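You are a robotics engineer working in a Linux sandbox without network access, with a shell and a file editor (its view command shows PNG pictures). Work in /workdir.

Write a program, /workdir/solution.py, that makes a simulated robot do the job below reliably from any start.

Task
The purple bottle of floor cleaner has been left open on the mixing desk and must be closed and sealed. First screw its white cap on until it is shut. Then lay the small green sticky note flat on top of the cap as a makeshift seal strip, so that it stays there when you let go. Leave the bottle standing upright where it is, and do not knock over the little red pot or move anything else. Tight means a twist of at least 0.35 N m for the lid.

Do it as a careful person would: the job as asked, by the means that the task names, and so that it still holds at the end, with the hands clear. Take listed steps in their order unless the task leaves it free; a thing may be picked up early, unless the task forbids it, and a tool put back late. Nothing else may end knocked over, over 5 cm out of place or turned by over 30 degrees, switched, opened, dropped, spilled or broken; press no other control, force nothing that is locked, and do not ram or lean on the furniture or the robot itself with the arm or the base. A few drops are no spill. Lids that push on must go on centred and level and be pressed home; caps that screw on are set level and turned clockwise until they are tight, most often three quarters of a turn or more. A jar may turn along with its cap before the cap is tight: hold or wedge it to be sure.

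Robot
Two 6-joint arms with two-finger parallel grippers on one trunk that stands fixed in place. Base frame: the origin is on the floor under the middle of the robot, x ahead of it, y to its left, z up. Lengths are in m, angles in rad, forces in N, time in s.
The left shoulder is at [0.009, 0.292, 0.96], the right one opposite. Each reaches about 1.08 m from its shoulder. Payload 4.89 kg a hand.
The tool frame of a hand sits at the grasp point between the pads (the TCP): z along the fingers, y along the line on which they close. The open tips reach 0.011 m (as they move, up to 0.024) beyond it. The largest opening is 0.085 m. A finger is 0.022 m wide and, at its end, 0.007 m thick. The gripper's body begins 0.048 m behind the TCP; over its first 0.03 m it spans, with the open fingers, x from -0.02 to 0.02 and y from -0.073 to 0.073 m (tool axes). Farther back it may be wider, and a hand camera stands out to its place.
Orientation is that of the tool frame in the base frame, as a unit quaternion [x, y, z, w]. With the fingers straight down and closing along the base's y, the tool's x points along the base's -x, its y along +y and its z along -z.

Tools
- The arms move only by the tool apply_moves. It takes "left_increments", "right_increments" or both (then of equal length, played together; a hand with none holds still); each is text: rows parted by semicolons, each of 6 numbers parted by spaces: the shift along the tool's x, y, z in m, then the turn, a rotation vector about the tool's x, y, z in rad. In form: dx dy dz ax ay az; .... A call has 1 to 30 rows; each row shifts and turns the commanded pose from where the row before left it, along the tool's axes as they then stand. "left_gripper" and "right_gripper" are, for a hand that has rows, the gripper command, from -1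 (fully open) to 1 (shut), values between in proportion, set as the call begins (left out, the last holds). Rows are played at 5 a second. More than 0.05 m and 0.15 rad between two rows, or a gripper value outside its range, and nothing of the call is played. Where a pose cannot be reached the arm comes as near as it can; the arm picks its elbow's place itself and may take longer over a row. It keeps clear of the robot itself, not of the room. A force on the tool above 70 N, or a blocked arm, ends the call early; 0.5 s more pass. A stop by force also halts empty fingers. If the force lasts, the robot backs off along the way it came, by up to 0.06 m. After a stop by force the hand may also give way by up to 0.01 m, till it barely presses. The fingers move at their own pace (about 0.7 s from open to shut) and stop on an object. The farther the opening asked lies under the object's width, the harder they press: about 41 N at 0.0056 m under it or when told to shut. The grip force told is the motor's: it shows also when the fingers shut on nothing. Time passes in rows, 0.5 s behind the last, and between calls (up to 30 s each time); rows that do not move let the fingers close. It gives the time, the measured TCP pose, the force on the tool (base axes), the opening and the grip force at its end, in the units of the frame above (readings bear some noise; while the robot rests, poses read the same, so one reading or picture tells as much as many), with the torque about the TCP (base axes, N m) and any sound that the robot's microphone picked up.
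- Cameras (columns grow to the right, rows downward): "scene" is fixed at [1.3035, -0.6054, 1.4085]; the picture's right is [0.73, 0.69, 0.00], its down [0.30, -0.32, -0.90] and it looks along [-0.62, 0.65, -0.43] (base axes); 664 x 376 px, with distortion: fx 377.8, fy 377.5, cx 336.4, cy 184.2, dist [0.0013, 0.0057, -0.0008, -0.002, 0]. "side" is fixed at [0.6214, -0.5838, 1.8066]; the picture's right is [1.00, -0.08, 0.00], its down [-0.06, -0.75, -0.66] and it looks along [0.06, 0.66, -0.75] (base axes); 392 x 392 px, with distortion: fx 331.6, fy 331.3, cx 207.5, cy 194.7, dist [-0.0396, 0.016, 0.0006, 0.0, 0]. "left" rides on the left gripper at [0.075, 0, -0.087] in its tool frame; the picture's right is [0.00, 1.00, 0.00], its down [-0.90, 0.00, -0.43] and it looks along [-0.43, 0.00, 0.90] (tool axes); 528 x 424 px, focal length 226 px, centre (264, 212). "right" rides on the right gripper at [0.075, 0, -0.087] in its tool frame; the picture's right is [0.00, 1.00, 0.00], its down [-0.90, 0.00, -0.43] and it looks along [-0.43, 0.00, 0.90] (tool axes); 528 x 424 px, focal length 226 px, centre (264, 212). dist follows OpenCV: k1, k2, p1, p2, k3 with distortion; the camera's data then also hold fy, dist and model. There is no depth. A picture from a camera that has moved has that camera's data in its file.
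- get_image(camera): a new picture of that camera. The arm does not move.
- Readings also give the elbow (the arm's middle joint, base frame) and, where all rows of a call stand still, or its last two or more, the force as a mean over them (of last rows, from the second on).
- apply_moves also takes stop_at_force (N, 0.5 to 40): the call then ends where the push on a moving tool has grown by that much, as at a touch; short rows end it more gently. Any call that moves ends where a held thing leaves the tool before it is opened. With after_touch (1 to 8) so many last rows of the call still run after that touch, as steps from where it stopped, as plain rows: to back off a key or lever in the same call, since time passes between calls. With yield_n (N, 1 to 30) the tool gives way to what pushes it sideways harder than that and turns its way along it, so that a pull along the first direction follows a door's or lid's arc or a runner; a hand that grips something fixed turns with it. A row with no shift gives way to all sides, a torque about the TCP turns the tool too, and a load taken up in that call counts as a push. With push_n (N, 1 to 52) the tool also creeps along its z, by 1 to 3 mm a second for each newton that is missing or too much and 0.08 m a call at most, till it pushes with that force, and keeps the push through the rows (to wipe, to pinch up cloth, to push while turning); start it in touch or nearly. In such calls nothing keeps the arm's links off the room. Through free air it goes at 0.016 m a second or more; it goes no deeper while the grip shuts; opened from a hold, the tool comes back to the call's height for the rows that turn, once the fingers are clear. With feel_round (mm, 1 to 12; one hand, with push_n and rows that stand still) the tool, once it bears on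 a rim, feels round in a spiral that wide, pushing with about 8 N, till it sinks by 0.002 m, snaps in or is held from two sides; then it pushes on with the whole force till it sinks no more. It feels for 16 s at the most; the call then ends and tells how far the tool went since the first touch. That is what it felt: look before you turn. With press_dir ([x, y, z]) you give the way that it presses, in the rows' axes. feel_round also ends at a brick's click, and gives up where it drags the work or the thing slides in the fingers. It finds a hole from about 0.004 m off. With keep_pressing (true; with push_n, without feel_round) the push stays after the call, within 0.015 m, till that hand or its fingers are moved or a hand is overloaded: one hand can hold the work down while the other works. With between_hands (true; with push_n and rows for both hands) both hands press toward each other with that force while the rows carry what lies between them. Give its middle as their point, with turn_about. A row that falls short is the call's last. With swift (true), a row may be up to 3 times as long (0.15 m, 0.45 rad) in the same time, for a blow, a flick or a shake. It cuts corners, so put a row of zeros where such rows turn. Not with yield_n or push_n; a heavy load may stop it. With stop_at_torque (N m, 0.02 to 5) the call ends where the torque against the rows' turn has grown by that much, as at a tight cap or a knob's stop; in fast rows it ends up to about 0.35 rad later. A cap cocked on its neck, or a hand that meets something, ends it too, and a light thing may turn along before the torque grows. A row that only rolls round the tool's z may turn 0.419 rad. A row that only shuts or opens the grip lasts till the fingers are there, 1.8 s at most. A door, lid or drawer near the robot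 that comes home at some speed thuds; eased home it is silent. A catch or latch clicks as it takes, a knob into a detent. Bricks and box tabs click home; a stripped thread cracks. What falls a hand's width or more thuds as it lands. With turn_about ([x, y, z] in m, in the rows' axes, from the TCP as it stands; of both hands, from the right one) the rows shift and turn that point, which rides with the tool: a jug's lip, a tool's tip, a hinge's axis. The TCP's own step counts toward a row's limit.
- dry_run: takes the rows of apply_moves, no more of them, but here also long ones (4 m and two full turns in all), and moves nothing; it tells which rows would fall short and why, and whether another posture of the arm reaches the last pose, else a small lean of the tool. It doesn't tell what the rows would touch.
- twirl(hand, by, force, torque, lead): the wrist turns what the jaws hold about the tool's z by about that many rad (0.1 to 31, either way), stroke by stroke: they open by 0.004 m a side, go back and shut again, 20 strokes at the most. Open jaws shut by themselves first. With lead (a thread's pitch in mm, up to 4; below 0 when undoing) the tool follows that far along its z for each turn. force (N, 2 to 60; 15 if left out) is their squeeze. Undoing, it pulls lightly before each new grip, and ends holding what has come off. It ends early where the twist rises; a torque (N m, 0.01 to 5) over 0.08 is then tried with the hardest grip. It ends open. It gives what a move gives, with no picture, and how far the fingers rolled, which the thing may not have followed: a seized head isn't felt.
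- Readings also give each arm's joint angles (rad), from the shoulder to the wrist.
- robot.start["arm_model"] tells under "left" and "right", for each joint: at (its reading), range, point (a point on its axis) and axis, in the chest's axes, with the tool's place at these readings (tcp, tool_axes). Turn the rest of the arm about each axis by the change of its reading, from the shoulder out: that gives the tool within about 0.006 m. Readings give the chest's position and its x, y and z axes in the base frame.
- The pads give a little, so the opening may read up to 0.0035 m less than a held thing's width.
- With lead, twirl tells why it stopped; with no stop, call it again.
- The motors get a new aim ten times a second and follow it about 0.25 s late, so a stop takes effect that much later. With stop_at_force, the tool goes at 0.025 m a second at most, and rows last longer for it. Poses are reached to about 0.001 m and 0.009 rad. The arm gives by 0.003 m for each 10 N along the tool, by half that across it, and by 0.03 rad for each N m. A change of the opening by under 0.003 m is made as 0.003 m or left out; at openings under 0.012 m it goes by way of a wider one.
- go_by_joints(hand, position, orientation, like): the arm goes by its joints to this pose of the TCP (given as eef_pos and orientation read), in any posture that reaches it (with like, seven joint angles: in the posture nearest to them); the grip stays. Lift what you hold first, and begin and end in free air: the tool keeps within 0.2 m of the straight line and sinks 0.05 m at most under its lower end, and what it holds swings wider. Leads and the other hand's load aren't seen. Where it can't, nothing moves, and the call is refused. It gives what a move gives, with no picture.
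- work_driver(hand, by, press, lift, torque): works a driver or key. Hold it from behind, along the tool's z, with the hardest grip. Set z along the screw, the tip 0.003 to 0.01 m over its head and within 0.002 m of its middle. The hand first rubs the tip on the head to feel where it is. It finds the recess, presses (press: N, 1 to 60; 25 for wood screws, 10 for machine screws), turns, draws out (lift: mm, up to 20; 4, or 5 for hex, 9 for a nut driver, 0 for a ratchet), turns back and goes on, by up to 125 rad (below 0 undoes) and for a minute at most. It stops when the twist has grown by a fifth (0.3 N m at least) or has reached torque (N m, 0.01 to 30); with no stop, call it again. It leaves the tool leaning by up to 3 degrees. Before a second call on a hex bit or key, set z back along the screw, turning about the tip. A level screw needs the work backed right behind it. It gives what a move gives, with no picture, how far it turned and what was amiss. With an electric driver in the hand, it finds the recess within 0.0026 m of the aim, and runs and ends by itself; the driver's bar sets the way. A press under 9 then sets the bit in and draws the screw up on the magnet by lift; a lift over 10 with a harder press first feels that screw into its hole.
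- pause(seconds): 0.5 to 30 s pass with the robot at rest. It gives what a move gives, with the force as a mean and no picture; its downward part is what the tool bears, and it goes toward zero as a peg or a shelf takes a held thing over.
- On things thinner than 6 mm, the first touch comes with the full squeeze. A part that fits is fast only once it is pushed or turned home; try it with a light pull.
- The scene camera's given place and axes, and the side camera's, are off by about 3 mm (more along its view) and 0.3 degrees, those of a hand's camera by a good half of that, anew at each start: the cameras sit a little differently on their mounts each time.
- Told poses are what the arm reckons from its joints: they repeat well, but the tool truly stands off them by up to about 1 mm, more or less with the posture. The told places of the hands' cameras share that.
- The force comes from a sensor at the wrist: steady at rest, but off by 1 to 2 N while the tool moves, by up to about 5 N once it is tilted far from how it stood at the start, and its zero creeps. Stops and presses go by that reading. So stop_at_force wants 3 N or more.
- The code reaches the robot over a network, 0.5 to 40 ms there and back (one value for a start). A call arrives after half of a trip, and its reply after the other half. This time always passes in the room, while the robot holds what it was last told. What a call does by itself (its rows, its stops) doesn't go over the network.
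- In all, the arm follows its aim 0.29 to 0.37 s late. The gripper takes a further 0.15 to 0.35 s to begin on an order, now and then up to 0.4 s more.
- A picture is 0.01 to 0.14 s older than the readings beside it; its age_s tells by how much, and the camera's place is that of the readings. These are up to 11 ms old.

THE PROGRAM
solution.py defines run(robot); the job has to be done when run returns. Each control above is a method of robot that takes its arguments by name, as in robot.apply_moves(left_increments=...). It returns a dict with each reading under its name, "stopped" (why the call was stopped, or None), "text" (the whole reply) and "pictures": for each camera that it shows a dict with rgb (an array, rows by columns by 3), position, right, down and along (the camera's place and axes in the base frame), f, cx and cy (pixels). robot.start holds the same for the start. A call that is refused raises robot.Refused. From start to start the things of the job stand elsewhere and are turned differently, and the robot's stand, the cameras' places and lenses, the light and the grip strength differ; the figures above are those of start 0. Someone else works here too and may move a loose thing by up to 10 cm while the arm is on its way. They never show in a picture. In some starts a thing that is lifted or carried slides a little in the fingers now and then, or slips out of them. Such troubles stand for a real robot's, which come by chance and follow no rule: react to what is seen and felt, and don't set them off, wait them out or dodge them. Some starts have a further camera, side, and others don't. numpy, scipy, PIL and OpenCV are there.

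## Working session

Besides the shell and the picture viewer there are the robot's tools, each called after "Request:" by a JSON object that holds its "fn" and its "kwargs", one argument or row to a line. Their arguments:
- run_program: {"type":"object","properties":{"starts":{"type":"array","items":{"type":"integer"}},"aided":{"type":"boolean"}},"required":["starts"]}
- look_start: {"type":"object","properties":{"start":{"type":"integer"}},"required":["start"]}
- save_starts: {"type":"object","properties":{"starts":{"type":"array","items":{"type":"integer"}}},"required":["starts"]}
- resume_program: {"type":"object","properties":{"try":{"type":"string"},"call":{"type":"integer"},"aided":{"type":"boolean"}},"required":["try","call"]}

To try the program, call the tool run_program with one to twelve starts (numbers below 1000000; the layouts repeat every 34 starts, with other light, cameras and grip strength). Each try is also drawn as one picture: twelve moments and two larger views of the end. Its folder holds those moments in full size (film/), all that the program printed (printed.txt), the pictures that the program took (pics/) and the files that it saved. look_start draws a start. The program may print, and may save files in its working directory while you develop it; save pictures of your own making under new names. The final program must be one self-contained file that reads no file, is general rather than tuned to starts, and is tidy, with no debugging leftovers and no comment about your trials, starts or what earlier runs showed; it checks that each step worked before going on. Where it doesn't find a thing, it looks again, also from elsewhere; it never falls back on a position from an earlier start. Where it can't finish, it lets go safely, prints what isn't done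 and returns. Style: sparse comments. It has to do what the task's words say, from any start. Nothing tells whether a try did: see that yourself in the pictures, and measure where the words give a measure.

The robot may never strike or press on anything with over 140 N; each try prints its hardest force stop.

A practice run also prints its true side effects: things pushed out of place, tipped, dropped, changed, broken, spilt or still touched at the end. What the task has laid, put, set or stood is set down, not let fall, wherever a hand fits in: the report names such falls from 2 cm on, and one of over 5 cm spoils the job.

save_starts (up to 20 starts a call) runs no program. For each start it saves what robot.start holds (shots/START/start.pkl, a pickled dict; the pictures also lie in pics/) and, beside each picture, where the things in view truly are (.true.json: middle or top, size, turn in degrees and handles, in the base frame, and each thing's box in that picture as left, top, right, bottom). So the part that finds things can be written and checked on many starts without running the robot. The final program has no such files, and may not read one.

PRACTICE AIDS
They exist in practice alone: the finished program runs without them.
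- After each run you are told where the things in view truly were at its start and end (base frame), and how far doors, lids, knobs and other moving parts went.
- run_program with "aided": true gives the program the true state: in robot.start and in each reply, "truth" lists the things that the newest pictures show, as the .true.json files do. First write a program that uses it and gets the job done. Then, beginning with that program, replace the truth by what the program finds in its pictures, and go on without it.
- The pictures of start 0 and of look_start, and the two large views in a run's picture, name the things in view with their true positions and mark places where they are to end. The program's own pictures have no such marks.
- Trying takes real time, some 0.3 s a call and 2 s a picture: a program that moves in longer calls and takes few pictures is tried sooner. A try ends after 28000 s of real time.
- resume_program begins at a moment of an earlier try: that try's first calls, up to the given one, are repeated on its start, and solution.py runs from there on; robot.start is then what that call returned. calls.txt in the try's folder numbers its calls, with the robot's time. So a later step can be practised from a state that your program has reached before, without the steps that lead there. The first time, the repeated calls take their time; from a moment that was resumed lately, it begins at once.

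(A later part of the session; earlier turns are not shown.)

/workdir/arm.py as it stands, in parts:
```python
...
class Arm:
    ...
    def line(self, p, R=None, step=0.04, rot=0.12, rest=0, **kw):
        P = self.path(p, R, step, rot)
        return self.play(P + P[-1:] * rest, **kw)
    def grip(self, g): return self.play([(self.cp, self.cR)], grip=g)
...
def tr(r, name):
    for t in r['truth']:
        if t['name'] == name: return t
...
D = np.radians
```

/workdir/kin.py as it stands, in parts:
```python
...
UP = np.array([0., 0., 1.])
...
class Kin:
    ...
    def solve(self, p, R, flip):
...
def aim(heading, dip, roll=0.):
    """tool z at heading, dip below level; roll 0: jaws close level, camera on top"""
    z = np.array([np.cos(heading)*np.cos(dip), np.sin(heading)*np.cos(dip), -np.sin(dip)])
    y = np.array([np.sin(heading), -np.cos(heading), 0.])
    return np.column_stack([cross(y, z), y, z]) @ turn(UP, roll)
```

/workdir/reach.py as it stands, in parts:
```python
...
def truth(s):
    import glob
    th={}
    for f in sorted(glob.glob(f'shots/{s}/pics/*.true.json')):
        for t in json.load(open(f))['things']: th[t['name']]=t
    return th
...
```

```bash
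cd /workdir; cat e3.py; cat runs/013_start2/printed.txt | head -80; cat sheet.py zoom.py prof.py
```

```text
def run(robot):
    A = Arm(robot, 'left')
    nm = ('sticky note', 'earplug pot')
    def st():
        r = robot.get_image(camera='left')
        o = [t and (t['centre'], t['yaw'], t['tilt']) for t in [tr(r,n) for n in nm]]
        print('      ', o); return o
    def sh(v, **k): A.rows([np.r_[A.R.T @ v, 0, 0, 0]] + [np.zeros(6)] * 2, **k); print('p', A.p, 'F', A.last['left_mean force'], 'T', A.T)
    u = np.array([1., 0, 0])
    sh(UP * 0.004); st()
    robot.pause(seconds=20); st()
    for dn, dr in [(3, 0), (4.5, 0), (6, 0), (4.5, 2), (4.5, 4), (4.5, 6), (4.5, 8), (4.5, 10)]:
        print('down', dn, 'drag', dr)
        sh(-UP * (0.004 + dn / 1000))
        if dr: sh(-u * dr / 1000)
        st()
        sh(UP * (0.004 + dn / 1000)); o = st()
        if o[1][2] < 3: break
pre 5.0 p [0.9216 0.1009 1.0802] e [-0.1 -0.4 -0.3] h -33.9 dip 18.0 F [ 0.5 -0.3 -1.5] T [-0.14 -0.14 -0.07] gap 0.0851 0.0  
at 10.1 p [1.0082 0.0431 1.0455] e [-0.5 -0.1 -1. ] h -33.9 dip 18.1 F [ 0.1  0.3 -1.2] T [-0.13 -0.13 -0.1 ] gap 0.0851 0.0  
hold 12.3 p [1.0073 0.0436 1.0503] e [-1.4  0.4  3.8] h -33.9 dip 17.8 F [-1.11  0.46  2.72] T [-0.19 -0.23 -0.04] gap 0.0637 28.2  
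       [([1.032, -0.141, 0.853], -45.0, 0), ([1.016, 0.039, 0.968], 40.0, 0)]
grip 22.7 p [ 1.025  -0.1449  0.8634] e [-1.2  0.2 -0.4] h 35.0 dip 27.9 F [2.27 1.14 0.47] T [-0.01  0.03  0.01] gap 0.0387 28.2  
range 30 45
look 27.7 p [ 0.9476 -0.0282  1.1676] e [ 0.   0.2 -0.1] h 44.9 dip 28.0 F [ 2.5  1.5 -0.8] T [-0.03  0.1   0.09] gap 0.0 23.7  
over 29.4 p [1.0094 0.0342 1.121 ] e [-0.6  0.2  0.2] h 45.0 dip 28.1 F [ 2.6  1.1 -0.5] T [-0.04  0.11  0.13] gap 0.0 23.1  
down 31.5 p [1.0101 0.034  1.1062] e [0. 0. 0.] h 45.0 dip 27.8 F [2.3 0.8 0. ] T [-0.03  0.1   0.1 ] gap 0.0 23.2 stopped in row 8 (right hand): the force on the tool changed by as muc 
       [([1.012, -0.151, 0.853], -48.0, 0), ([1.016, 0.038, 0.968], 40.0, 0)]
10:0.02/-0.18 15:-0.03/-0.18 turn 36.0 p [1.0087 0.035  1.1034] e [-0.3 -0.4  0.2] h 29.9 dip 28.0 F [ 1.6 -1.1 -0.6] T [-0.05  0.08 -0.03] gap 0.0 23.8  
       [([1.012, -0.151, 0.853], -48.0, 0), ([1.016, 0.039, 0.968], 40.0, 0)]
25:0.07/-0.12 30:0.01/-0.11 turn 53.9 p [1.008  0.0347 1.1049] e [-1.  -0.7  4.5] h 30.1 dip 27.5 F [ 1.5 -2.   6.4] T [0.01 0.11 0.01] gap 0.0 22.9  
       [([1.012, -0.151, 0.853], -48.0, 0), ([1.017, 0.039, 0.968], 48.0, 0)]
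40:0.05/-0.06 45:0.01/-0.07 turn 66.0 p [1.0087 0.0343 1.1029] e [-0.3 -1.1  1. ] h 30.1 dip 27.9 F [ 3.9 -1.6  1.6] T [-0.06  0.12  0.01] gap 0.0 20.2  
       [([1.012, -0.151, 0.853], -48.0, 0), ([1.017, 0.038, 0.968], 48.0, 0)]
55:0.05/-0.09 60:-0.04/-0.21 turn 83.5 p [1.0086 0.0359 1.1028] e [0. 0. 0.] h 30.0 dip 27.9 F [1.6 1.9 0.5] T [-0.09  0.1  -0.04] gap 0.0 23.7 stopped in row 4 (right hand): the held thing left the tool; the comma 
       [([1.012, -0.151, 0.853], -48.0, 0), ([1.016, 0.041, 0.968], 61.0, 0)]
70:0.12/-0.18 75:0.02/-0.20 turn 98.8 p [1.0072 0.0359 1.1022] e [-1.4 -0.   2.4] h 30.0 dip 27.6 F [-0.9  2.4  5.4] T [-0.13  0.19  0.02] gap 0.0 19.4  
       [([1.012, -0.151, 0.853], -48.0, 0), ([1.014, 0.041, 0.968], 74.0, 0)]
79:0.13/-0.04 89:0.02/-0.03 90:0.08/-0.06 turn 115.5 p [1.0078 0.0353 1.1024] e [-0.8 -0.6  3.2] h 30.3 dip 27.5 F [1.6 2.6 5.8] T [-0.04  0.04  0.08] gap 0.0 13.2  
       [([1.012, -0.151, 0.853], -48.0, 0), ([1.015, 0.04, 0.968], 87.0, 0)]
100:0.24/-0.27 104:0.01/-0.15 105:0.11/-0.21 turn 132.0 p [1.008  0.0302 1.1062] e [-0.6 -5.7  6.8] h 29.6 dip 27.5 F [ 1.2 -8.9 10.9] T [-0.13  0.12  0.11] gap 0.0061 28.9  
       [([1.012, -0.151, 0.853], -48.0, 0), ([1.009, 0.044, 0.969], 78.0, 1)]
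109:0.39/-0.39 113:0.34/-0.40 117:0.30/-0.41 120:0.29/-0.41 turn 147.6 p [1.0083 0.0322 1.107 ] e [-0.3 -3.7  3.8] h 30.1 dip 27.6 F [ 1.3 -6.2  4.8] T [-0.13 -0.06  0.29] gap 0.009 28.5  
       [([1.012, -0.151, 0.853], -48.0, 0), ([1.007, 0.045, 0.969], 70.0, 1)]
124:0.31/-0.43 128:0.35/-0.47 132:0.37/-0.46 135:0.37/-0.46 turn 162.4 p [1.0072 0.0326 1.1077] e [-1.4 -3.3  3.7] h 30.0 dip 27.1 F [ 2.  -6.1  4.8] T [-0.09 -0.01  0.37] gap 0.0083 28.6  
       [([1.012, -0.151, 0.853], -48.0, 0), ([1.005, 0.047, 0.968], 66.0, 1)]
139:0.48/-0.52 143:0.40/-0.56 147:0.43/-0.52 150:0.11/-0.25 turn 176.6 p [1.0064 0.0331 1.1115] e [-2.2 -2.8  6.8] h 29.8 dip 27.1 F [ 2.4 -5.4  9.4] T [-0.11 -0.02  0.11] gap 0.0048 27.1  
       [([1.012, -0.151, 0.853], -48.0, 0), ([1.005, 0.047, 0.968], 66.0, 0)]
154:0.35/-0.42 158:0.28/-0.39 162:0.09/-0.33 165:0.17/-0.31 turn 192.4 p [1.0072 0.0342 1.1119] e [-1.4 -1.7  3.4] h 30.1 dip 27.6 F [ 0.1 -3.2  5.3] T [-0.09  0.07  0.17] gap 0.0051 27.9  
       [([1.012, -0.151, 0.853], -48.0, 0), ([1.005, 0.047, 0.968], 66.0, 0)]
169:0.31/-0.28 173:0.29/-0.31 177:0.10/-0.16 180:0.04/-0.21 turn 207.1 p [1.0058 0.0356 1.113 ] e [-2.8 -0.3  4.1] h 29.6 dip 27.2 F [ 0.8 -0.5  7.3] T [-0.02  0.07  0.04] gap 0.0 18.9  
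       [([1.012, -0.151, 0.853], -48.0, 0), ([1.005, 0.047, 0.968], 66.0, 0)]
190:0.06/-0.16 195:-0.01/-0.18 turn 218.2 p [1.007  0.0363 1.1131] e [0.5 0.2 2.9] h 29.8 dip 27.4 F [1.8 1.9 2.9] T [-0.03  0.06 -0.01] gap 0.0 19.1  
       [([1.012, -0.151, 0.853], -48.0, 0), ([1.006, 0.047, 0.968], 67.0, 0)]
199:0.12/-0.09 209:-0.01/-0.02 210:0.05/-0.06 turn 230.3 p [1.0071 0.0367 1.1131] e [0.6 0.6 3. ] h 30.0 dip 27.5 F [1.3 1.4 4.1] T [-0.03  0.11  0.05] gap 0.0 19.4  
       [([1.012, -0.151, 0.853], -48.0, 0), ([1.006, 0.047, 0.968], 67.0, 0)]
220:0.09/-0.08 225:0.07/-0.07 turn 240.9 p [1.008  0.0363 1.1131] e [1.5 0.2 3. ] h 30.0 dip 27.3 F [1.3 1.  3.5] T [-0.02  0.11  0.07] gap 0.0 23.5  
       [([1.012, -0.151, 0.853], -48.0, 0), ([1.006, 0.047, 0.968], 67.0, 0)]
235:0.05/-0.15 240:0.05/-0.11 turn 251.4 p [1.0084 0.0361 1.1131] e [1.9 0.  3. ] h 29.7 dip 27.5 F [2.3 1.9 4. ] T [-0.03  0.13  0.05] gap 0.0 23.1  
       [([1.012, -0.151, 0.853], -48.0, 0), ([1.006, 0.047, 0.968], 67.0, 0)]
244:0.14/-0.11 254:0.06/-0.13 255:0.02/-0.26 turn 263.6 p [1.0088 0.0357 1.1132] e [ 2.3 -0.4  3.1] h 29.9 dip 27.6 F [1.5 1.3 3.6] T [-0.03  0.07  0.02] gap 0.0 22.9  
       [([1.012, -0.151, 0.853], -48.0, 0), ([1.006, 0.047, 0.968], 67.0, 0)]
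265:0.00/-0.12 270:0.03/-0.06 turn 274.3 p [1.0094 0.0361 1.113 ] e [2.9 0.  2.8] h 30.2 dip 27.5 F [1.1 1.  4.3] T [-0.01  0.1   0.03] gap 0.0 20.6  
       [([1.012, -0.151, 0.853], -48.0, 0), ([1.006, 0.047, 0.968], 67.0, 0)]
280:0.07/-0.09 285:0.04/-0.15 turn 285.0 p [1.0096 0.0356 1.113 ] e [ 3.1 -0.5  3. ] h 30.0 dip 27.3 F [0.6 0.9 4.1] T [-0.01  0.07  0.04] gap 0.0 19.4  
       [([1.012, -0.151, 0.853], -48.0, 0), ([1.006, 0.047, 0.968], 67.0, 0)]
295:0.05/0.02 300:0.04/-0.25 turn 295.7 p [1.0099 0.036  1.1129] e [ 3.4 -0.1  2.9] h 30.3 dip 27.5 F [1.  1.1 3.6] T [0.   0.08 0.04] gap 0.0 23.4  
       [([1.012, -0.151, 0.853], -48.0, 0), ([1.006, 0.047, 0.968], 67.0, 0)]
304:0.09/-0.13 314:0.04/-0.06 315:0.02/-0.10 turn 307.4 p [1.0104 0.0355 1.1131] e [ 3.9 -0.6  3.2] h 30.0 dip 27.3 F [2.6 1.4 4.1] T [0.02 0.03 0.02] gap 0.0 22.8  
       [([1.012, -0.151, 0.853], -48.0, 0), ([1.006, 0.047, 0.968], 67.0, 0)]
319:0.10/-0.05 329:0.03/-0.11 330:0.03/-0.05 turn 320.4 p [1.0103 0.0349 1.113 ] e [ 3.8 -1.2  2.9] h 30.2 dip 27.6 F [2.5 1.6 3.1] T [0.01 0.04 0.03] gap 0.0 23.0  
       [([1.012, -0.151, 0.853], -48.0, 0), ([1.006, 0.047, 0.968], 67.0, 0)]
340:0.07/-0.09 end 329.6 p [1.0116 0.0345 1.1133] e [ 4.8 -0.9  3.3] h 35.3 dip 27.8 F [3.2 1.1 2.2] T [-0.01  0.1   0.07] gap 0.0 21.1  
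       [([1.012, -0.151, 0.853], -48.0, 0), ([1.006, 0.047, 0.968], 67.0, 0)]
import cv2,numpy as np,sys,glob,os
out=sys.argv[1]; cols=int(sys.argv[2]); fs=sys.argv[3:]
ims=[cv2.imread(f) for f in fs]; H=max(i.shape[0] for i in ims); W=max(i.shape[1] for i in ims)
L=[]
for f,im in zip(fs,ims):
    c=np.zeros((H,W,3),np.uint8); c[:im.shape[0],:im.shape[1]]=im; cv2.putText(c,'/'.join([f.split('/')[1],os.path.basename(f)]),(5,18),0,0.55,(0,255,255),2); L.append(c)
while len(L)%cols: L.append(L[0]*0)
cv2.imwrite(out,np.vstack([np.hstack(L[i:i+cols]) for i in range(0,len(L),cols)]))
import cv2,numpy as np,sys,os
out=sys.argv[1]; cols=int(sys.argv[2]); x0,y0,x1,y1,k=[int(v) for v in sys.argv[3].split(',')]; fs=sys.argv[4:]
L=[]
for f in fs:
    c=cv2.resize(cv2.imread(f)[y0:y1,x0:x1],None,fx=k,fy=k,interpolation=cv2.INTER_CUBIC); cv2.putText(c,'/'.join([f.split('/')[1],os.path.basename(f)]),(5,18),0,0.5,(0,255,255),1); L.append(c)
while len(L)%cols: L.append(L[0]*0)
cv2.imwrite(out,np.vstack([np.hstack(L[i:i+cols]) for i in range(0,len(L),cols)]))
import cv2,json,numpy as np
def load(f):
    c=json.load(open(f[:-4]+'.json')); c={k:(np.array(v) if isinstance(v,list) else v) for k,v in c.items()}; c['rgb']=cv2.imread(f)[...,::-1].copy(); return c
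def proj(c,P):
    d=P-c['position']; z=d@c['along']; return np.stack([c['cx']+c['f']*(d@c['right'])/z,c['cy']+c['f']*(d@c['down'])/z],-1)
if __name__=='__main__':
  out=[]
  for f,h in [('runs/012_start4/pics/003_right.png',84),('runs/012_start4/pics/009_left.png',-6)]:
    c=load(f); h=np.radians(h); v=np.array([np.sin(h),-np.cos(h),0])
    k=7
    xs=np.arange(-65*k,65*k)/k/1000; zs=1.105-np.arange(0,150*k)/k/1000
    P=np.array([0.805,0.083,0])+xs[None,:,None]*v+zs[:,None,None]*np.array([0,0,1.])
    uv=proj(c,P).astype(np.float32)-0.5
    im=cv2.remap(c['rgb'][...,::-1],uv[...,0],uv[...,1],cv2.INTER_CUBIC)
    im=(255*(im/255.)**0.7).astype(np.uint8)
    for x in range(-60,61,10): cv2.line(im,((x+65)*k,0),((x+65)*k,im.shape[0]),(0,255,0),1); cv2.putText(im,str(x),((x+65)*k+2,12),0,0.4,(0,255,255))
    for z in range(1100,950,-10): cv2.line(im,(0,(1105-z)*k),(im.shape[1],(1105-z)*k),(0,255,0),1); cv2.putText(im,str(z),(0,(1105-z)*k-2),0,0.45,(0,255,255))
    out.append(im)
  cv2.imwrite('v/s.png',np.hstack(out))
```

View /workdir/runs/013_start4/film.png

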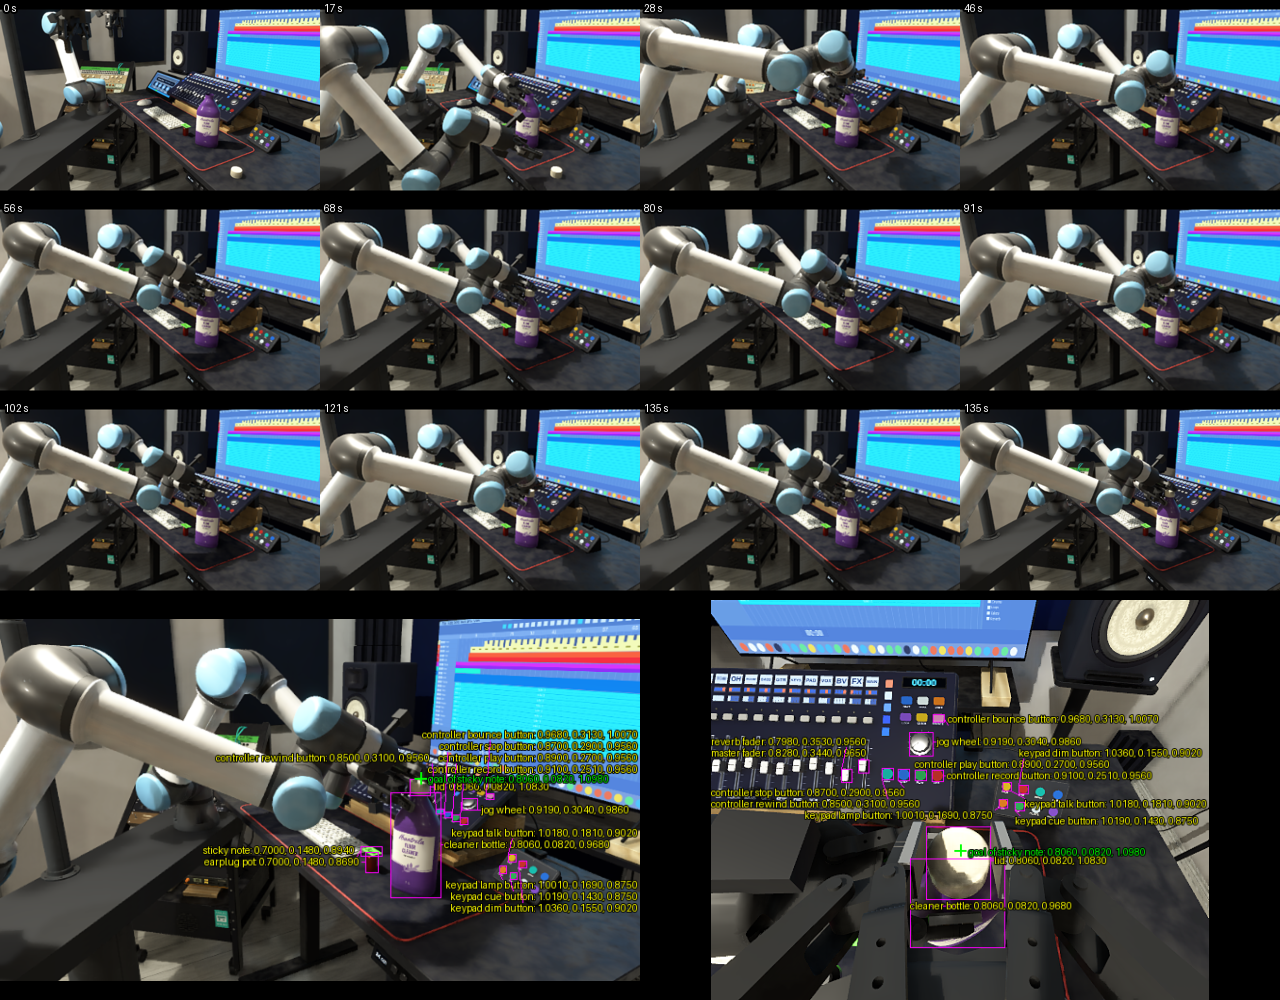

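```bash
cd /workdir; ls runs/013_start4 runs/013_start4/pics; cat runs/013_start4/printed.txt; cat shots/4/pics/000_left.true.json | head -80
```

```text
runs/013_start4:
calls.txt
film
film.png
pics
printed.txt
solution.py

runs/013_start4/pics:
000_left.json
000_left.png
000_right.json
000_right.png
000_scene.json
000_scene.png
000_side.json
000_side.png
003_left.json
003_left.png
007_side.json
007_side.png
018_right.json
018_right.png
021_side.json
021_side.png
030_side.json
030_side.png
043_side.json
043_side.png
057_side.json
057_side.png
070_side.json
070_side.png
084_side.json
084_side.png
098_side.json
098_side.png
115_side.json
115_side.png
116_scene.json
116_scene.png
pre 4.4 p [0.7145 0.1488 1.0806] e [-0.1 -0.7  0.1] h -36.1 dip 17.8 F [ 0.5 -2.1 -1.1] T [ 0.01 -0.07  0.13] gap 0.0853 0.0  
at 9.5 p [0.7996 0.0875 1.047 ] e [ 0.7 -0.   0.5] h -36.1 dip 17.9 F [-0.2 -2.1 -1.4] T [-0.03 -0.14  0.18] gap 0.0853 0.1  
hold 11.7 p [0.7991 0.0875 1.0471] e [ 0.2 -0.   0.6] h -36.0 dip 17.8 F [ 1.13 -1.35 -1.09] T [-0.02 -0.21  0.16] gap 0.0564 26.5  
       [([0.926, -0.106, 0.853], -45.0, 0), ([0.805, 0.082, 0.968], -6.0, 0)]
grip 22.1 p [ 0.9198 -0.1096  0.8648] e [-0.4  0.5  1. ] h 35.0 dip 28.0 F [-0.93 -0.56 -0.31] T [ 0.1  -0.04 -0.04] gap 0.0388 26.3  
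range 36 85
look 27.8 p [ 0.7967 -0.0113  1.1678] e [0.  0.7 0.1] h 84.9 dip 27.9 F [0.3 0.4 1.4] T [-0.11  0.02  0.03] gap 0.0388 26.5  
over 29.5 p [0.8041 0.0759 1.1212] e [-0.3 -0.1  0.4] h 84.9 dip 27.9 F [0.8 0.  1.2] T [-0.1   0.05  0.11] gap 0.0388 27.1  
down 31.0 p [0.8037 0.0758 1.1156] e [0. 0. 0.] h 84.9 dip 27.8 F [0.7 0.4 1.1] T [-0.11  0.04  0.08] gap 0.0388 26.3 stopped in row 5 (right hand): the force on the tool changed by as muc 
       [([0.804, 0.083, 1.104], 5.0, 0), ([0.805, 0.082, 0.968], -6.0, 0)]
10:0.00/0.11 20:-0.04/0.03 30:-0.03/0.06 40:0.02/0.06 49:0.01/0.10 turn 39.3 p [0.7988 0.0788 1.1124] e [ 0.1 -0.5 -0.2] h 35.7 dip 28.2 F [-1.3 -1.2 -0.4] T [ 0.16 -0.08  0.01] gap 0.0388 26.6  
       [([0.805, 0.083, 1.101], -44.0, 0), ([0.805, 0.082, 0.968], -6.0, 0)]
59:0.05/0.06 69:0.08/0.06 79:0.01/0.06 89:0.01/0.06 98:0.09/0.08 turn 54.3 p [0.7989 0.0783 1.1125] e [ 0.2 -1.   3.1] h 35.8 dip 27.7 F [ 0.7 -0.2  6.1] T [0.19 0.   0.09] gap 0.0392 27.0  
       [([0.804, 0.082, 1.086], -93.0, 0), ([0.805, 0.082, 0.968], -7.0, 0)]
108:-0.01/0.17 118:0.08/0.13 128:0.04/0.12 138:-0.01/0.07 147:0.06/0.08 turn 69.2 p [0.7987 0.0783 1.112 ] e [-0.  -1.   2.5] h 35.8 dip 27.9 F [0.7 0.3 4.1] T [ 0.36 -0.14  0.06] gap 0.0392 26.7  
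       [([0.805, 0.082, 1.085], -142.0, 0), ([0.805, 0.082, 0.968], -7.0, 0)]
157:0.03/0.11 167:0.04/0.11 177:0.06/0.07 187:0.06/0.05 196:0.05/0.11 turn 84.3 p [0.7984 0.0777 1.112 ] e [-0.3 -1.6  3. ] h 35.6 dip 28.1 F [-2.7  1.1  5.2] T [ 0.36 -0.09  0.05] gap 0.0392 26.2  
       [([0.805, 0.082, 1.085], 169.0, 0), ([0.805, 0.082, 0.968], -7.0, 0)]
206:0.11/0.05 216:0.03/0.12 226:0.04/0.05 236:0.03/0.07 245:0.06/0.04 turn 99.5 p [0.7977 0.0773 1.1116] e [-1.  -2.   2.6] h 36.0 dip 28.0 F [-2.2  0.7  4.6] T [0.37 0.09 0.06] gap 0.0392 26.9  
       [([0.805, 0.082, 1.084], 120.0, 0), ([0.805, 0.082, 0.968], -7.0, 0)]
255:0.06/0.00 265:-0.01/-0.02 275:0.11/0.02 285:0.00/0.05 294:0.13/0.02 turn 114.4 p [0.7978 0.0769 1.1111] e [-0.9 -2.4  2.5] h 36.0 dip 28.0 F [-3.4 -0.1  4.5] T [0.38 0.08 0.13] gap 0.0388 25.8  
       [([0.805, 0.082, 1.084], 71.0, 0), ([0.805, 0.082, 0.968], -7.0, 0)]
304:0.29/-0.05 308:0.43/-0.11 312:0.48/-0.15 316:0.54/-0.13 320:0.25/0.00 324:0.45/-0.17 328:0.57/-0.25 332:0.52/-0.29 end 135.3 p [0.7993 0.0754 1.1107] e [-0.2 -2.7  2.6] h 47.7 dip 28.0 F [-1.5 -0.5  4.7] T [0.25 0.07 0.52] gap 0.0392 26.5  
       [([0.806, 0.082, 1.083], 35.0, 0), ([0.806, 0.082, 0.968], -18.0, 0)]
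{"time_s": 0.0, "things": [{"name": "cleaner bottle", "centre": [0.805, 0.083, 0.968], "size": [0.1, 0.062, 0.248], "yaw": -6.0, "tilt": 0, "foot_top_z": [0.844, 1.092], "box": [207, 281, 238, 371]}, {"name": "sticky note", "centre": [0.7, 0.148, 0.894], "size": [0.046, 0.03, 0.0], "yaw": -45.0, "tilt": 0, "foot_top_z": [0.894, 0.894], "box": [237, 270, 256, 284]}, {"name": "lid", "centre": [0.926, -0.106, 0.853], "size": [0.04, 0.04, 0.024], "yaw": -45.0, "tilt": 0, "foot_top_z": [0.841, 0.865], "box": [169, 313, 182, 327]}]}
```

```bash
cd /workdir; cat > e6.py <<'EOF'
def run(robot):
    L = Arm(robot, 'left')
    def bt():
        t = tr(robot.get_image(camera='scene'), 'cleaner bottle'); return np.array(t['centre']), t['yaw']
    t = tr(robot.start, 'cleaner bottle'); bot, yaw = np.array(t['centre']), t['yaw']
    first = True
    for zz, th in [(1.045, 0), (1.045, 15), (1.045, 30), (1.045, -15), (1.045, -30), (1.045,-45), (1.045,-60), (1.045, -75), (1.045,-90), (1.06,-45), (1.06, -30), (1.03, -30), (1.03, -15), (1.03,0),(1.03,15),(1.03,30)]:
        R = aim(D(yaw + th), D(10), np.pi); z = R[:, 2]
        p = np.r_[bot[:2], zz] - 0.003 * z
        q = L.kin.solve(p, R, False)
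        if q is None or L.kin.solve(p - 0.08 * z, R, False) is None: print(zz, th, 'no reach'); continue
        if first: L.line(p - 0.09 * z + UP * 0.12, R); first = False
        L.line(p - 0.09 * z, R)
        L.line(p, R, step=0.02)
        F0 = L.F
        L.grip(1); g = L.gap; b1, y1 = bt()
        print(zz, th, 'gap', g, 'turned', y1 - yaw, 'moved', (b1 - bot)[:2] * 1000, 'dF', L.F - F0, 'e', ((L.p - L.cp) * 1000).round(1))
        bot, yaw = b1, y1
        L.grip(-1); L.line(p - 0.09 * z, R)
EOF
cat kin.py arm.py e6.py > solution.py
cat > t1.py <<'EOF'
from kin import *
import pickle, json
from reach import truth
EOF
head -20 reach.py
```

```text
import pickle,json,numpy as np
from kin import *
def truth(s):
    import glob
    th={}
    for f in sorted(glob.glob(f'shots/{s}/pics/*.true.json')):
        for t in json.load(open(f))['things']: th[t['name']]=t
    return th
if __name__=='__main__':
  d=pickle.load(open('shots/0/start.pkl','rb'))
  for side in ['left','right']:
    K=Kin(d,side); print(K.tool,K.wrist,K.offset,np.linalg.norm(K.upper),np.linalg.norm(K.fore))
    print(K.solve(K.p0,K.R0,False),K.solve(K.p0,K.R0,True),K.q0)
    R=aim(0.3,0.5,1.0);p=np.array([0.8,0.1,1.0])
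    for fl in (0,1):
        q=K.solve(p,R,fl); 
        if q is not None: a,b,_=K.chain(q); print(q,a-p,np.abs(b-R).max())
  print(aim(0,0.5))
  for s in range(34):
    d=pickle.load(open(f'shots/{s}/start.pkl','rb'));T=truth(s)
```

Request:
{"fn": "run_program", "kwargs": {
  "starts": [4],
  "aided": true
}}

```text
start 4: the program ran to its end; ended at 135 s after 97 calls; force stops 0; side effects: console bass was changed; picture: runs/014_start4/film.png
truly, at the start (base frame, m): cleaner bottle middle [0.805, 0.083, 0.968], turned -6.0 degrees; sticky note middle [0.7, 0.148, 0.894], turned -45.0 degrees; lid middle [0.926, -0.106, 0.853], turned -45.0 degrees
truly, at the end (base frame, m): cleaner bottle middle [0.806, 0.08, 0.968], turned -11.0 degrees; sticky note middle [0.7, 0.148, 0.894], turned -45.0 degrees; lid middle [0.926, -0.106, 0.853], turned -45.0 degrees; earplug pot middle [0.7, 0.148, 0.869], turned -45.0 degrees; controller record button middle [0.91, 0.251, 0.956], slid to -0.0 (shut 0.0, open 0.003); controller play button middle [0.891, 0.27, 0.956], slid to -0.0 (shut 0.0, open 0.003); controller stop button middle [0.871, 0.29, 0.956], slid to -0.0 (shut 0.0, open 0.003); controller rewind button middle [0.851, 0.31, 0.956], slid to -0.0 (shut 0.0, open 0.003); master fader middle [0.829, 0.344, 0.965], slid to 0.0424 (shut 0.0, open 0.085); desk up button middle [0.795, -0.138, 0.797], slid to -0.0 (shut 0.0, open 0.003); reverb fader middle [0.799, 0.353, 0.956], slid to 0.0254 (shut 0.0, open 0.085); jog wheel middle [0.92, 0.304, 0.986], turned to 0.0 degrees (shut 0.0, open 270.0); desk down button middle [0.813, -0.157, 0.797], slid to -0.0 (shut 0.0, open 0.003); desk mat middle [0.597, 0.296, 0.842], turned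 -45.0 degrees; backing fader middle [0.786, 0.379, 0.961], slid to 0.0356 (shut 0.0, open 0.085); keypad lamp button middle [1.001, 0.169, 0.875], slid to -0.0 (shut 0.0, open 0.003)
truly, parts that move: controller play button slides from 0 (shut) to 3 (open) mm: -0 at the start, -0 to -0 on the way, -0 at the end; controller record button slides from 0 (shut) to 3 (open) mm: -0 at the start, -0 to -0 on the way, -0 at the end; controller stop button slides from 0 (shut) to 3 (open) mm: -0 at the start, -0 to -0 on the way, -0 at the end; controller rewind button slides from 0 (shut) to 3 (open) mm: -0 at the start, -0 to -0 on the way, -0 at the end; master fader slides from 0 (shut) to 85 (open) mm: 42.5 at the start, 42.4 to 42.5 on the way, 42.4 at the end; jog wheel turns from 0 (shut) to 270 (open) degrees: 0 at the start, 0 to 0 on the way, 0 at the end; reverb fader slides from 0 (shut) to 85 (open) mm: 25.5 at the start, 25.4 to 25.5 on the way, 25.4 at the end; backing fader slides from 0 (shut) to 85 (open) mm: 35.7 at the start, 35.6 to 35.7 on the way, 35.6 at the end
1.045 0 gap 0.0484 turned 0.0 moved [0. 0.] dF [0.21 0.04 0.16] e [-0.2 -0.3 -0.4]
1.045 15 gap 0.0516 turned 0.0 moved [0. 0.] dF [ 0.06 -1.    0.2 ] e [-0.5 -0.7  0.5]
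1.045 30 gap 0.056 turned 0.0 moved [1. 0.] dF [ 0.48 -0.49  0.59] e [-0.  -0.9  0.3]
1.045 -15 gap 0.0512 turned 0.0 moved [-1.  0.] dF [-0.25  0.57 -0.23] e [-0.2  0.3 -0.1]
1.045 -30 gap 0.0555 turned 0.0 moved [ 0. -1.] dF [0.31 0.69 0.22] e [-0.   0.5  0.1]
1.045 -45 gap 0.0592 turned -2.0 moved [ 0. -1.] dF [1.24 0.86 2.76] e [0.4 0.5 1.9]
1.045 -60 gap 0.0423 turned 0.0 moved [-3. -4.] dF [1.39 0.53 5.57] e [0.3 0.4 3.2]
1.045 -75 gap 0.0636 turned -1.0 moved [1. 3.] dF [ 2.51 -0.11  5.01] e [-0.2  1.3  3.3]
1.045 -90 gap 0.0636 turned -1.0 moved [1. 0.] dF [2.39 0.33 6.02] e [0.9 1.3 4. ]
1.06 -45 gap 0.0464 turned -1.0 moved [1. 0.] dF [1.27 0.41 1.  ] e [0.6 0.6 0.7]
1.06 -30 gap 0.0452 turned 0.0 moved [0. 0.] dF [-0.28 -0.03 -0.09] e [ 0.1  1.  -0.2]
1.03 -30 gap 0.066 turned 0.0 moved [0. 0.] dF [ 0.36  0.62 -0.04] e [0.4 0.7 0.2]
1.03 -15 gap 0.0584 turned -1.0 moved [1. 0.] dF [0.04 1.41 0.73] e [-0.2  0.4  0.4]
1.03 0 gap 0.0545 turned -1.0 moved [0. 0.] dF [-0.35 -0.57 -0.2 ] e [-0.5  0.6  0.3]
1.03 15 gap 0.058 turned 1.0 moved [0. 0.] dF [-0.47 -0.75  1.16] e [-0.3  0.   0.8]
1.03 30 gap 0.0656 turned 1.0 moved [0. 1.] dF [ 0.15 -0.45  0.31] e [0.  0.4 0.4]
```

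```bash
cd /workdir; cat > e6.py <<'EOF'
def run(robot):
    L = Arm(robot, 'left')
    def bt():
        t = tr(robot.get_image(camera='scene'), 'cleaner bottle'); return np.array(t['centre']), t['yaw']
    t = tr(robot.start, 'cleaner bottle'); bot, yaw = np.array(t['centre']), t['yaw']
    print(t)
    first = True
    for zz, h, dip in [(1.06, -35, 10), (1.052, -35, 10), (1.045, -35, 10), (1.045, -50, 10), (1.045, -20, 10), (1.045, -5, 10), (1.045, -35, 18), (1.035, -35, 10)]:
        R = aim(D(h), D(dip), np.pi); z = R[:, 2]
        p = np.r_[bot[:2], zz] - 0.003 * z
        q = L.kin.solve(p, R, False)
        if q is None or L.kin.solve(p - 0.08 * z, R, False) is None: print(zz, h, 'no reach'); continue
        if first: L.line(p - 0.09 * z + UP * 0.12, R); first = False
        L.line(p - 0.09 * z, R)
        b0, y0 = bt()
        L.line(p, R, step=0.02)
        b2, y2 = bt()
        F0 = L.F
        L.grip(1); g = L.gap; b1, y1 = bt()
        print(zz, h, dip, 'th', (h - yaw + 90) % 180 - 90, 'gap', g, 'turned', y0 - yaw, y2 - yaw, y1 - yaw, 'moved', (b1 - bot)[:2] * 1000, 'dF', L.F - F0, 'e', ((L.p - L.cp) * 1000).round(1))
        bot, yaw = b1, y1
        L.grip(-1); L.line(p - 0.09 * z, R)
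EOF
cat kin.py arm.py e6.py > solution.py; python -c "
from reach import truth
for s in range(34):
    T=truth(s); b=T['cleaner bottle']; print(s,b['centre'][:2],b['yaw'],T['sticky note']['centre'][:2],T['lid']['centre'][:2])"
```

```text
0 [0.987, 0.063] 92.0 [0.806, 0.113] [1.032, -0.141]
1 [0.871, 0.058] 61.0 [0.7, 0.148] [0.926, -0.106]
2 [1.015, 0.039] 40.0 [0.806, 0.113] [1.032, -0.141]
3 [0.804, 0.019] -143.0 [0.735, 0.113] [0.962, -0.141]
4 [0.805, 0.083] -6.0 [0.7, 0.148] [0.926, -0.106]
5 [0.897, -0.051] -115.0 [0.735, 0.113] [0.962, -0.141]
6 [0.689, 0.031] 127.0 [0.735, 0.113] [0.962, -0.141]
7 [0.895, 0.163] -146.0 [0.806, 0.113] [1.032, -0.141]
8 [0.88, -0.034] 32.0 [0.735, 0.113] [0.962, -0.141]
9 [0.794, 0.025] 70.0 [0.735, 0.113] [0.962, -0.141]
10 [0.847, 0.003] -58.0 [0.735, 0.113] [0.962, -0.141]
11 [0.721, 0.015] -71.0 [0.7, 0.149] [0.926, -0.106]
12 [0.858, -0.054] -68.0 [0.735, 0.113] [0.962, -0.141]
13 [0.795, 0.026] 52.0 [0.735, 0.113] [0.962, -0.141]
14 [0.81, 0.151] -56.0 [0.735, 0.113] [0.962, -0.141]
15 [0.96, -0.057] -142.0 [0.806, 0.113] [1.032, -0.141]
16 [0.946, 0.102] 22.0 [0.771, 0.149] [0.997, -0.106]
17 [0.839, 0.11] -34.0 [0.771, 0.078] [0.997, -0.176]
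18 [0.91, 0.067] 156.0 [0.806, 0.113] [1.032, -0.141]
19 [0.858, -0.086] -123.0 [0.771, 0.078] [0.997, -0.176]
20 [0.8, 0.139] 135.0 [0.7, 0.148] [0.926, -0.106]
21 [0.892, 0.128] 99.0 [0.771, 0.149] [0.997, -0.106]
22 [0.805, -0.046] 155.0 [0.735, 0.113] [0.962, -0.141]
23 [0.91, -0.017] -110.0 [0.735, 0.113] [0.962, -0.141]
24 [0.898, 0.075] -10.0 [0.771, 0.078] [0.997, -0.176]
25 [0.893, 0.042] -84.0 [0.771, 0.078] [0.997, -0.177]
26 [0.806, -0.072] 47.0 [0.771, 0.078] [0.997, -0.176]
27 [0.472, -0.484] -168.0 [0.55, -0.39] [0.53, -0.73]
28 [0.832, -0.004] -45.0 [0.771, 0.078] [0.997, -0.177]
29 [0.856, 0.006] 93.0 [0.771, 0.149] [0.997, -0.106]
30 [0.889, -0.109] 22.0 [0.771, 0.078] [0.997, -0.176]
31 [0.923, 0.063] -149.0 [0.7, 0.148] [0.926, -0.106]
32 [0.807, -0.005] -5.0 [0.735, 0.113] [0.962, -0.141]
33 [0.918, 0.075] -124.0 [0.7, 0.148] [0.926, -0.106]
```

Request:
{"fn": "run_program", "kwargs": {
  "starts": [0,2],
  "aided": true
}}

```text
start 0: the program ran to its end; ended at 76 s after 65 calls; force stops 0; side effects: console overhead was changed; console room was changed; console bass was changed; picture: runs/015_start0/film.png
truly, at the start (base frame, m): cleaner bottle middle [0.987, 0.063, 0.968], turned 92.0 degrees; sticky note middle [0.806, 0.113, 0.894], turned -45.0 degrees; lid middle [1.032, -0.141, 0.853], turned -45.0 degrees
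truly, at the end (base frame, m): cleaner bottle middle [0.99, 0.063, 0.968], turned 116.0 degrees; sticky note middle [0.806, 0.114, 0.894], turned -45.0 degrees; lid middle [1.032, -0.141, 0.853], turned -45.0 degrees; controller record button middle [1.016, 0.217, 0.956], slid to -0.0 (shut 0.0, open 0.003); controller play button middle [0.996, 0.236, 0.956], slid to -0.0 (shut 0.0, open 0.003); controller stop button middle [0.976, 0.256, 0.956], slid to -0.0 (shut 0.0, open 0.003); controller rewind button middle [0.957, 0.276, 0.956], slid to -0.0 (shut 0.0, open 0.003); jog wheel middle [1.026, 0.27, 0.986], turned to 0.0 degrees (shut 0.0, open 270.0); earplug pot middle [0.806, 0.114, 0.869], turned -45.0 degrees; master fader middle [0.935, 0.31, 0.965], slid to 0.0424 (shut 0.0, open 0.085); reverb fader middle [0.905, 0.319, 0.956], slid to 0.0254 (shut 0.0, open 0.085); controller bounce button middle [1.075, 0.279, 1.007], slid to -0.0 (shut 0.0, open 0.003); controller click button middle [1.055, 0.299, 1.007], slid to -0.0 (shut 0.0, open 0.003); controller loop button middle [1.035, 0.319, 1.007], slid to -0.0 (shut 0.0, open 0.003); backing fader middle [0.892, 0.345, 0.961], slid to 0.0356 (shut 0.0, open 0.085); controller undo button middle [1.093, 0.297, 1.023], slid to -0.0 (shut 0.0, open 0.003)
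truly, parts that move: controller record button slides from 0 (shut) to 3 (open) mm: -0 at the start, -0 to -0 on the way, -0 at the end; controller play button slides from 0 (shut) to 3 (open) mm: -0 at the start, -0 to -0 on the way, -0 at the end; jog wheel turns from 0 (shut) to 270 (open) degrees: 0 at the start, 0 to 0 on the way, 0 at the end; controller stop button slides from 0 (shut) to 3 (open) mm: -0 at the start, -0 to -0 on the way, -0 at the end; controller rewind button slides from 0 (shut) to 3 (open) mm: -0 at the start, -0 to -0 on the way, -0 at the end; controller bounce button slides from 0 (shut) to 3 (open) mm: -0 at the start, -0 to -0 on the way, -0 at the end; controller click button slides from 0 (shut) to 3 (open) mm: -0 at the start, -0 to -0 on the way, -0 at the end; master fader slides from 0 (shut) to 85 (open) mm: 42.5 at the start, 42.4 to 42.5 on the way, 42.4 at the end
{'name': 'cleaner bottle', 'centre': [0.987, 0.063, 0.968], 'size': [0.1, 0.062, 0.248], 'yaw': 92.0, 'tilt': 0, 'foot_top_z': [0.844, 1.092]}
1.06 -35 10 th 53.0 gap 0.0428 turned 0.0 0.0 1.0 moved [0. 0.] dF [ 0.04 -0.9   3.62] e [-0.5 -0.9  4.2]
1.052 -35 10 th 52.0 gap 0.0504 turned 1.0 1.0 3.0 moved [1. 0.] dF [ 0.35 -0.87  4.57] e [-1.  -0.6  4.6]
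1.045 -35 10 th 49.0 gap 0.0552 turned 1.0 1.0 7.0 moved [1. 0.] dF [-0.24 -1.38  6.15] e [-1.1 -1.2  5.2]
1.045 -50 10 th 27.0 gap 0.0 turned 4.0 4.0 4.0 moved [-1.  0.] dF [0.17 0.19 0.16] e [ 0.  -0.1  0.1]
1.045 -20 10 th 53.0 gap 0.0584 turned 0.0 0.0 3.0 moved [1. 0.] dF [-0.17 -1.07  3.33] e [-1.3 -0.2  4.3]
1.045 -5 10 th 65.0 gap 0.0564 turned 3.0 3.0 3.0 moved [0. 1.] dF [ 0.59 -0.97  7.88] e [-1.1  0.1  7.7]
1.045 -35 18 th 32.0 gap 0.0545 turned 0.0 0.0 3.0 moved [ 1. -1.] dF [-0.27 -1.05  1.99] e [-0.6 -0.9  2.3]
1.035 -35 10 th 29.0 gap 0.0616 turned 0.0 0.0 0.0 moved [1. 1.] dF [-0.67 -0.77 -0.07] e [-0.1 -0.2  0.3]

start 2: the program ran to its end; ended at 75 s after 65 calls; force stops 0; side effects: console room was changed; console bass was changed; console guitar was changed; picture: runs/015_start2/film.png
truly, at the start (base frame, m): cleaner bottle middle [1.015, 0.039, 0.968], turned 40.0 degrees; sticky note middle [0.806, 0.113, 0.894], turned -45.0 degrees; lid middle [1.032, -0.141, 0.853], turned -45.0 degrees
truly, at the end (base frame, m): cleaner bottle middle [1.015, 0.038, 0.968], turned 35.0 degrees; sticky note middle [0.806, 0.113, 0.894], turned -45.0 degrees; lid middle [1.032, -0.141, 0.853], turned -45.0 degrees; controller record button middle [1.017, 0.216, 0.956], slid to -0.0 (shut 0.0, open 0.003); controller play button middle [0.997, 0.235, 0.956], slid to -0.0 (shut 0.0, open 0.003); controller stop button middle [0.977, 0.255, 0.956], slid to -0.0 (shut 0.0, open 0.003); controller rewind button middle [0.958, 0.275, 0.956], slid to -0.0 (shut 0.0, open 0.003); jog wheel middle [1.027, 0.269, 0.986], turned to 0.0 degrees (shut 0.0, open 270.0); earplug pot middle [0.806, 0.113, 0.869], turned -45.0 degrees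; master fader middle [0.936, 0.309, 0.965], slid to 0.0424 (shut 0.0, open 0.085); controller bounce button middle [1.075, 0.279, 1.007], slid to -0.0 (shut 0.0, open 0.003); controller click button middle [1.056, 0.298, 1.007], slid to -0.0 (shut 0.0, open 0.003); keypad talk button middle [1.124, 0.146, 0.902], slid to -0.0 (shut 0.0, open 0.003); reverb fader middle [0.906, 0.318, 0.956], slid to 0.0254 (shut 0.0, open 0.085); controller loop button middle [1.036, 0.318, 1.007], slid to -0.0 (shut 0.0, open 0.003); keypad dim button middle [1.142, 0.12, 0.902], slid to -0.0 (shut 0.0, open 0.003)
truly, parts that move: controller record button slides from 0 (shut) to 3 (open) mm: -0 at the start, -0 to -0 on the way, -0 at the end; controller play button slides from 0 (shut) to 3 (open) mm: -0 at the start, -0 to -0 on the way, -0 at the end; jog wheel turns from 0 (shut) to 270 (open) degrees: 0 at the start, 0 to 0 on the way, 0 at the end; controller stop button slides from 0 (shut) to 3 (open) mm: -0 at the start, -0 to -0 on the way, -0 at the end; controller bounce button slides from 0 (shut) to 3 (open) mm: -0 at the start, -0 to -0 on the way, -0 at the end; controller click button slides from 0 (shut) to 3 (open) mm: -0 at the start, -0 to -0 on the way, -0 at the end; controller rewind button slides from 0 (shut) to 3 (open) mm: -0 at the start, -0 to -0 on the way, -0 at the end; controller undo button slides from 0 (shut) to 3 (open) mm: -0 at the start, -0 to -0 on the way, -0 at the end
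{'name': 'cleaner bottle', 'centre': [1.015, 0.039, 0.968], 'size': [0.1, 0.062, 0.248], 'yaw': 40.0, 'tilt': 0, 'foot_top_z': [0.844, 1.092]}
1.06 -35 10 th -75.0 gap 0.0432 turned 0.0 0.0 0.0 moved [0. 0.] dF [ 1.32 -0.33  3.83] e [-0.5 -0.3  4.3]
1.052 -35 10 th -75.0 gap 0.0525 turned 0.0 0.0 0.0 moved [ 0. -1.] dF [1.31 0.41 3.98] e [-0.6 -0.7  4.5]
1.045 -35 10 th -75.0 gap 0.0605 turned 0.0 0.0 0.0 moved [0. 0.] dF [0.87 1.14 5.1 ] e [-1.   0.4  4.7]
1.045 -50 10 th -90.0 gap 0.0 turned -1.0 -1.0 -1.0 moved [0. 0.] dF [-0.09  0.06  0.29] e [-0.3  0.   0.4]
1.045 -20 10 th -59.0 gap 0.0595 turned 0.0 0.0 0.0 moved [0. 0.] dF [0.6  1.03 4.41] e [-0.8  0.4  4.8]
1.045 -5 10 th -44.0 gap 0.0576 turned 0.0 0.0 -2.0 moved [1. 0.] dF [0.33 1.64 2.37] e [-0.9  0.3  2.2]
1.045 -35 18 th -72.0 gap 0.0608 turned 0.0 0.0 -1.0 moved [-1.  0.] dF [ 0.71 -1.29  4.57] e [-1.1  0.1  5.5]
1.035 -35 10 th -71.0 gap 0.071 turned -1.0 -1.0 -1.0 moved [0. 0.] dF [0.14 1.35 4.63] e [-1.   0.4  5.2]
```

```bash
cd /workdir; python sheet.py v/a.png 3 runs/013_start4/pics/003_left.png runs/013_start0/pics/003_left.png runs/013_start2/pics/003_left.png runs/013_start4/pics/018_right.png runs/013_start0/pics/018_right.png runs/013_start2/pics/018_right.png
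```

```text
[ WARN:0@0.034] global loadsave.cpp:275 findDecoder imread_('runs/013_start2/pics/003_left.png'): can't open/read file: check file path/integrity
[ WARN:0@0.043] global loadsave.cpp:275 findDecoder imread_('runs/013_start0/pics/018_right.png'): can't open/read file: check file path/integrity
[ WARN:0@0.043] global loadsave.cpp:275 findDecoder imread_('runs/013_start2/pics/018_right.png'): can't open/read file: check file path/integrity
Traceback (most recent call last):
  File "/workdir/sheet.py", line 3, in <module>
    ims=[cv2.imread(f) for f in fs]; H=max(i.shape[0] for i in ims); W=max(i.shape[1] for i in ims)
                                       ~~~^^^^^^^^^^^^^^^^^^^^^^^^^
  File "/workdir/sheet.py", line 3, in <genexpr>
    ims=[cv2.imread(f) for f in fs]; H=max(i.shape[0] for i in ims); W=max(i.shape[1] for i in ims)
                                           ^^^^^^^
AttributeError: 'NoneType' object has no attribute 'shape'
```

View /workdir/v/a.png

```text
The path /workdir/v/a.png does not exist. Please provide a valid path.
```

```bash
cd /workdir; python sheet.py v/a.png 3 $(ls runs/013_start{4,0}/pics/00[1-9]_left.png) $(ls runs/013_start2/pics/*_left.png | tail -1) $(ls runs/013_start{4,0,2}/pics/0[12]*_right.png)
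```

```text
(no output)
```

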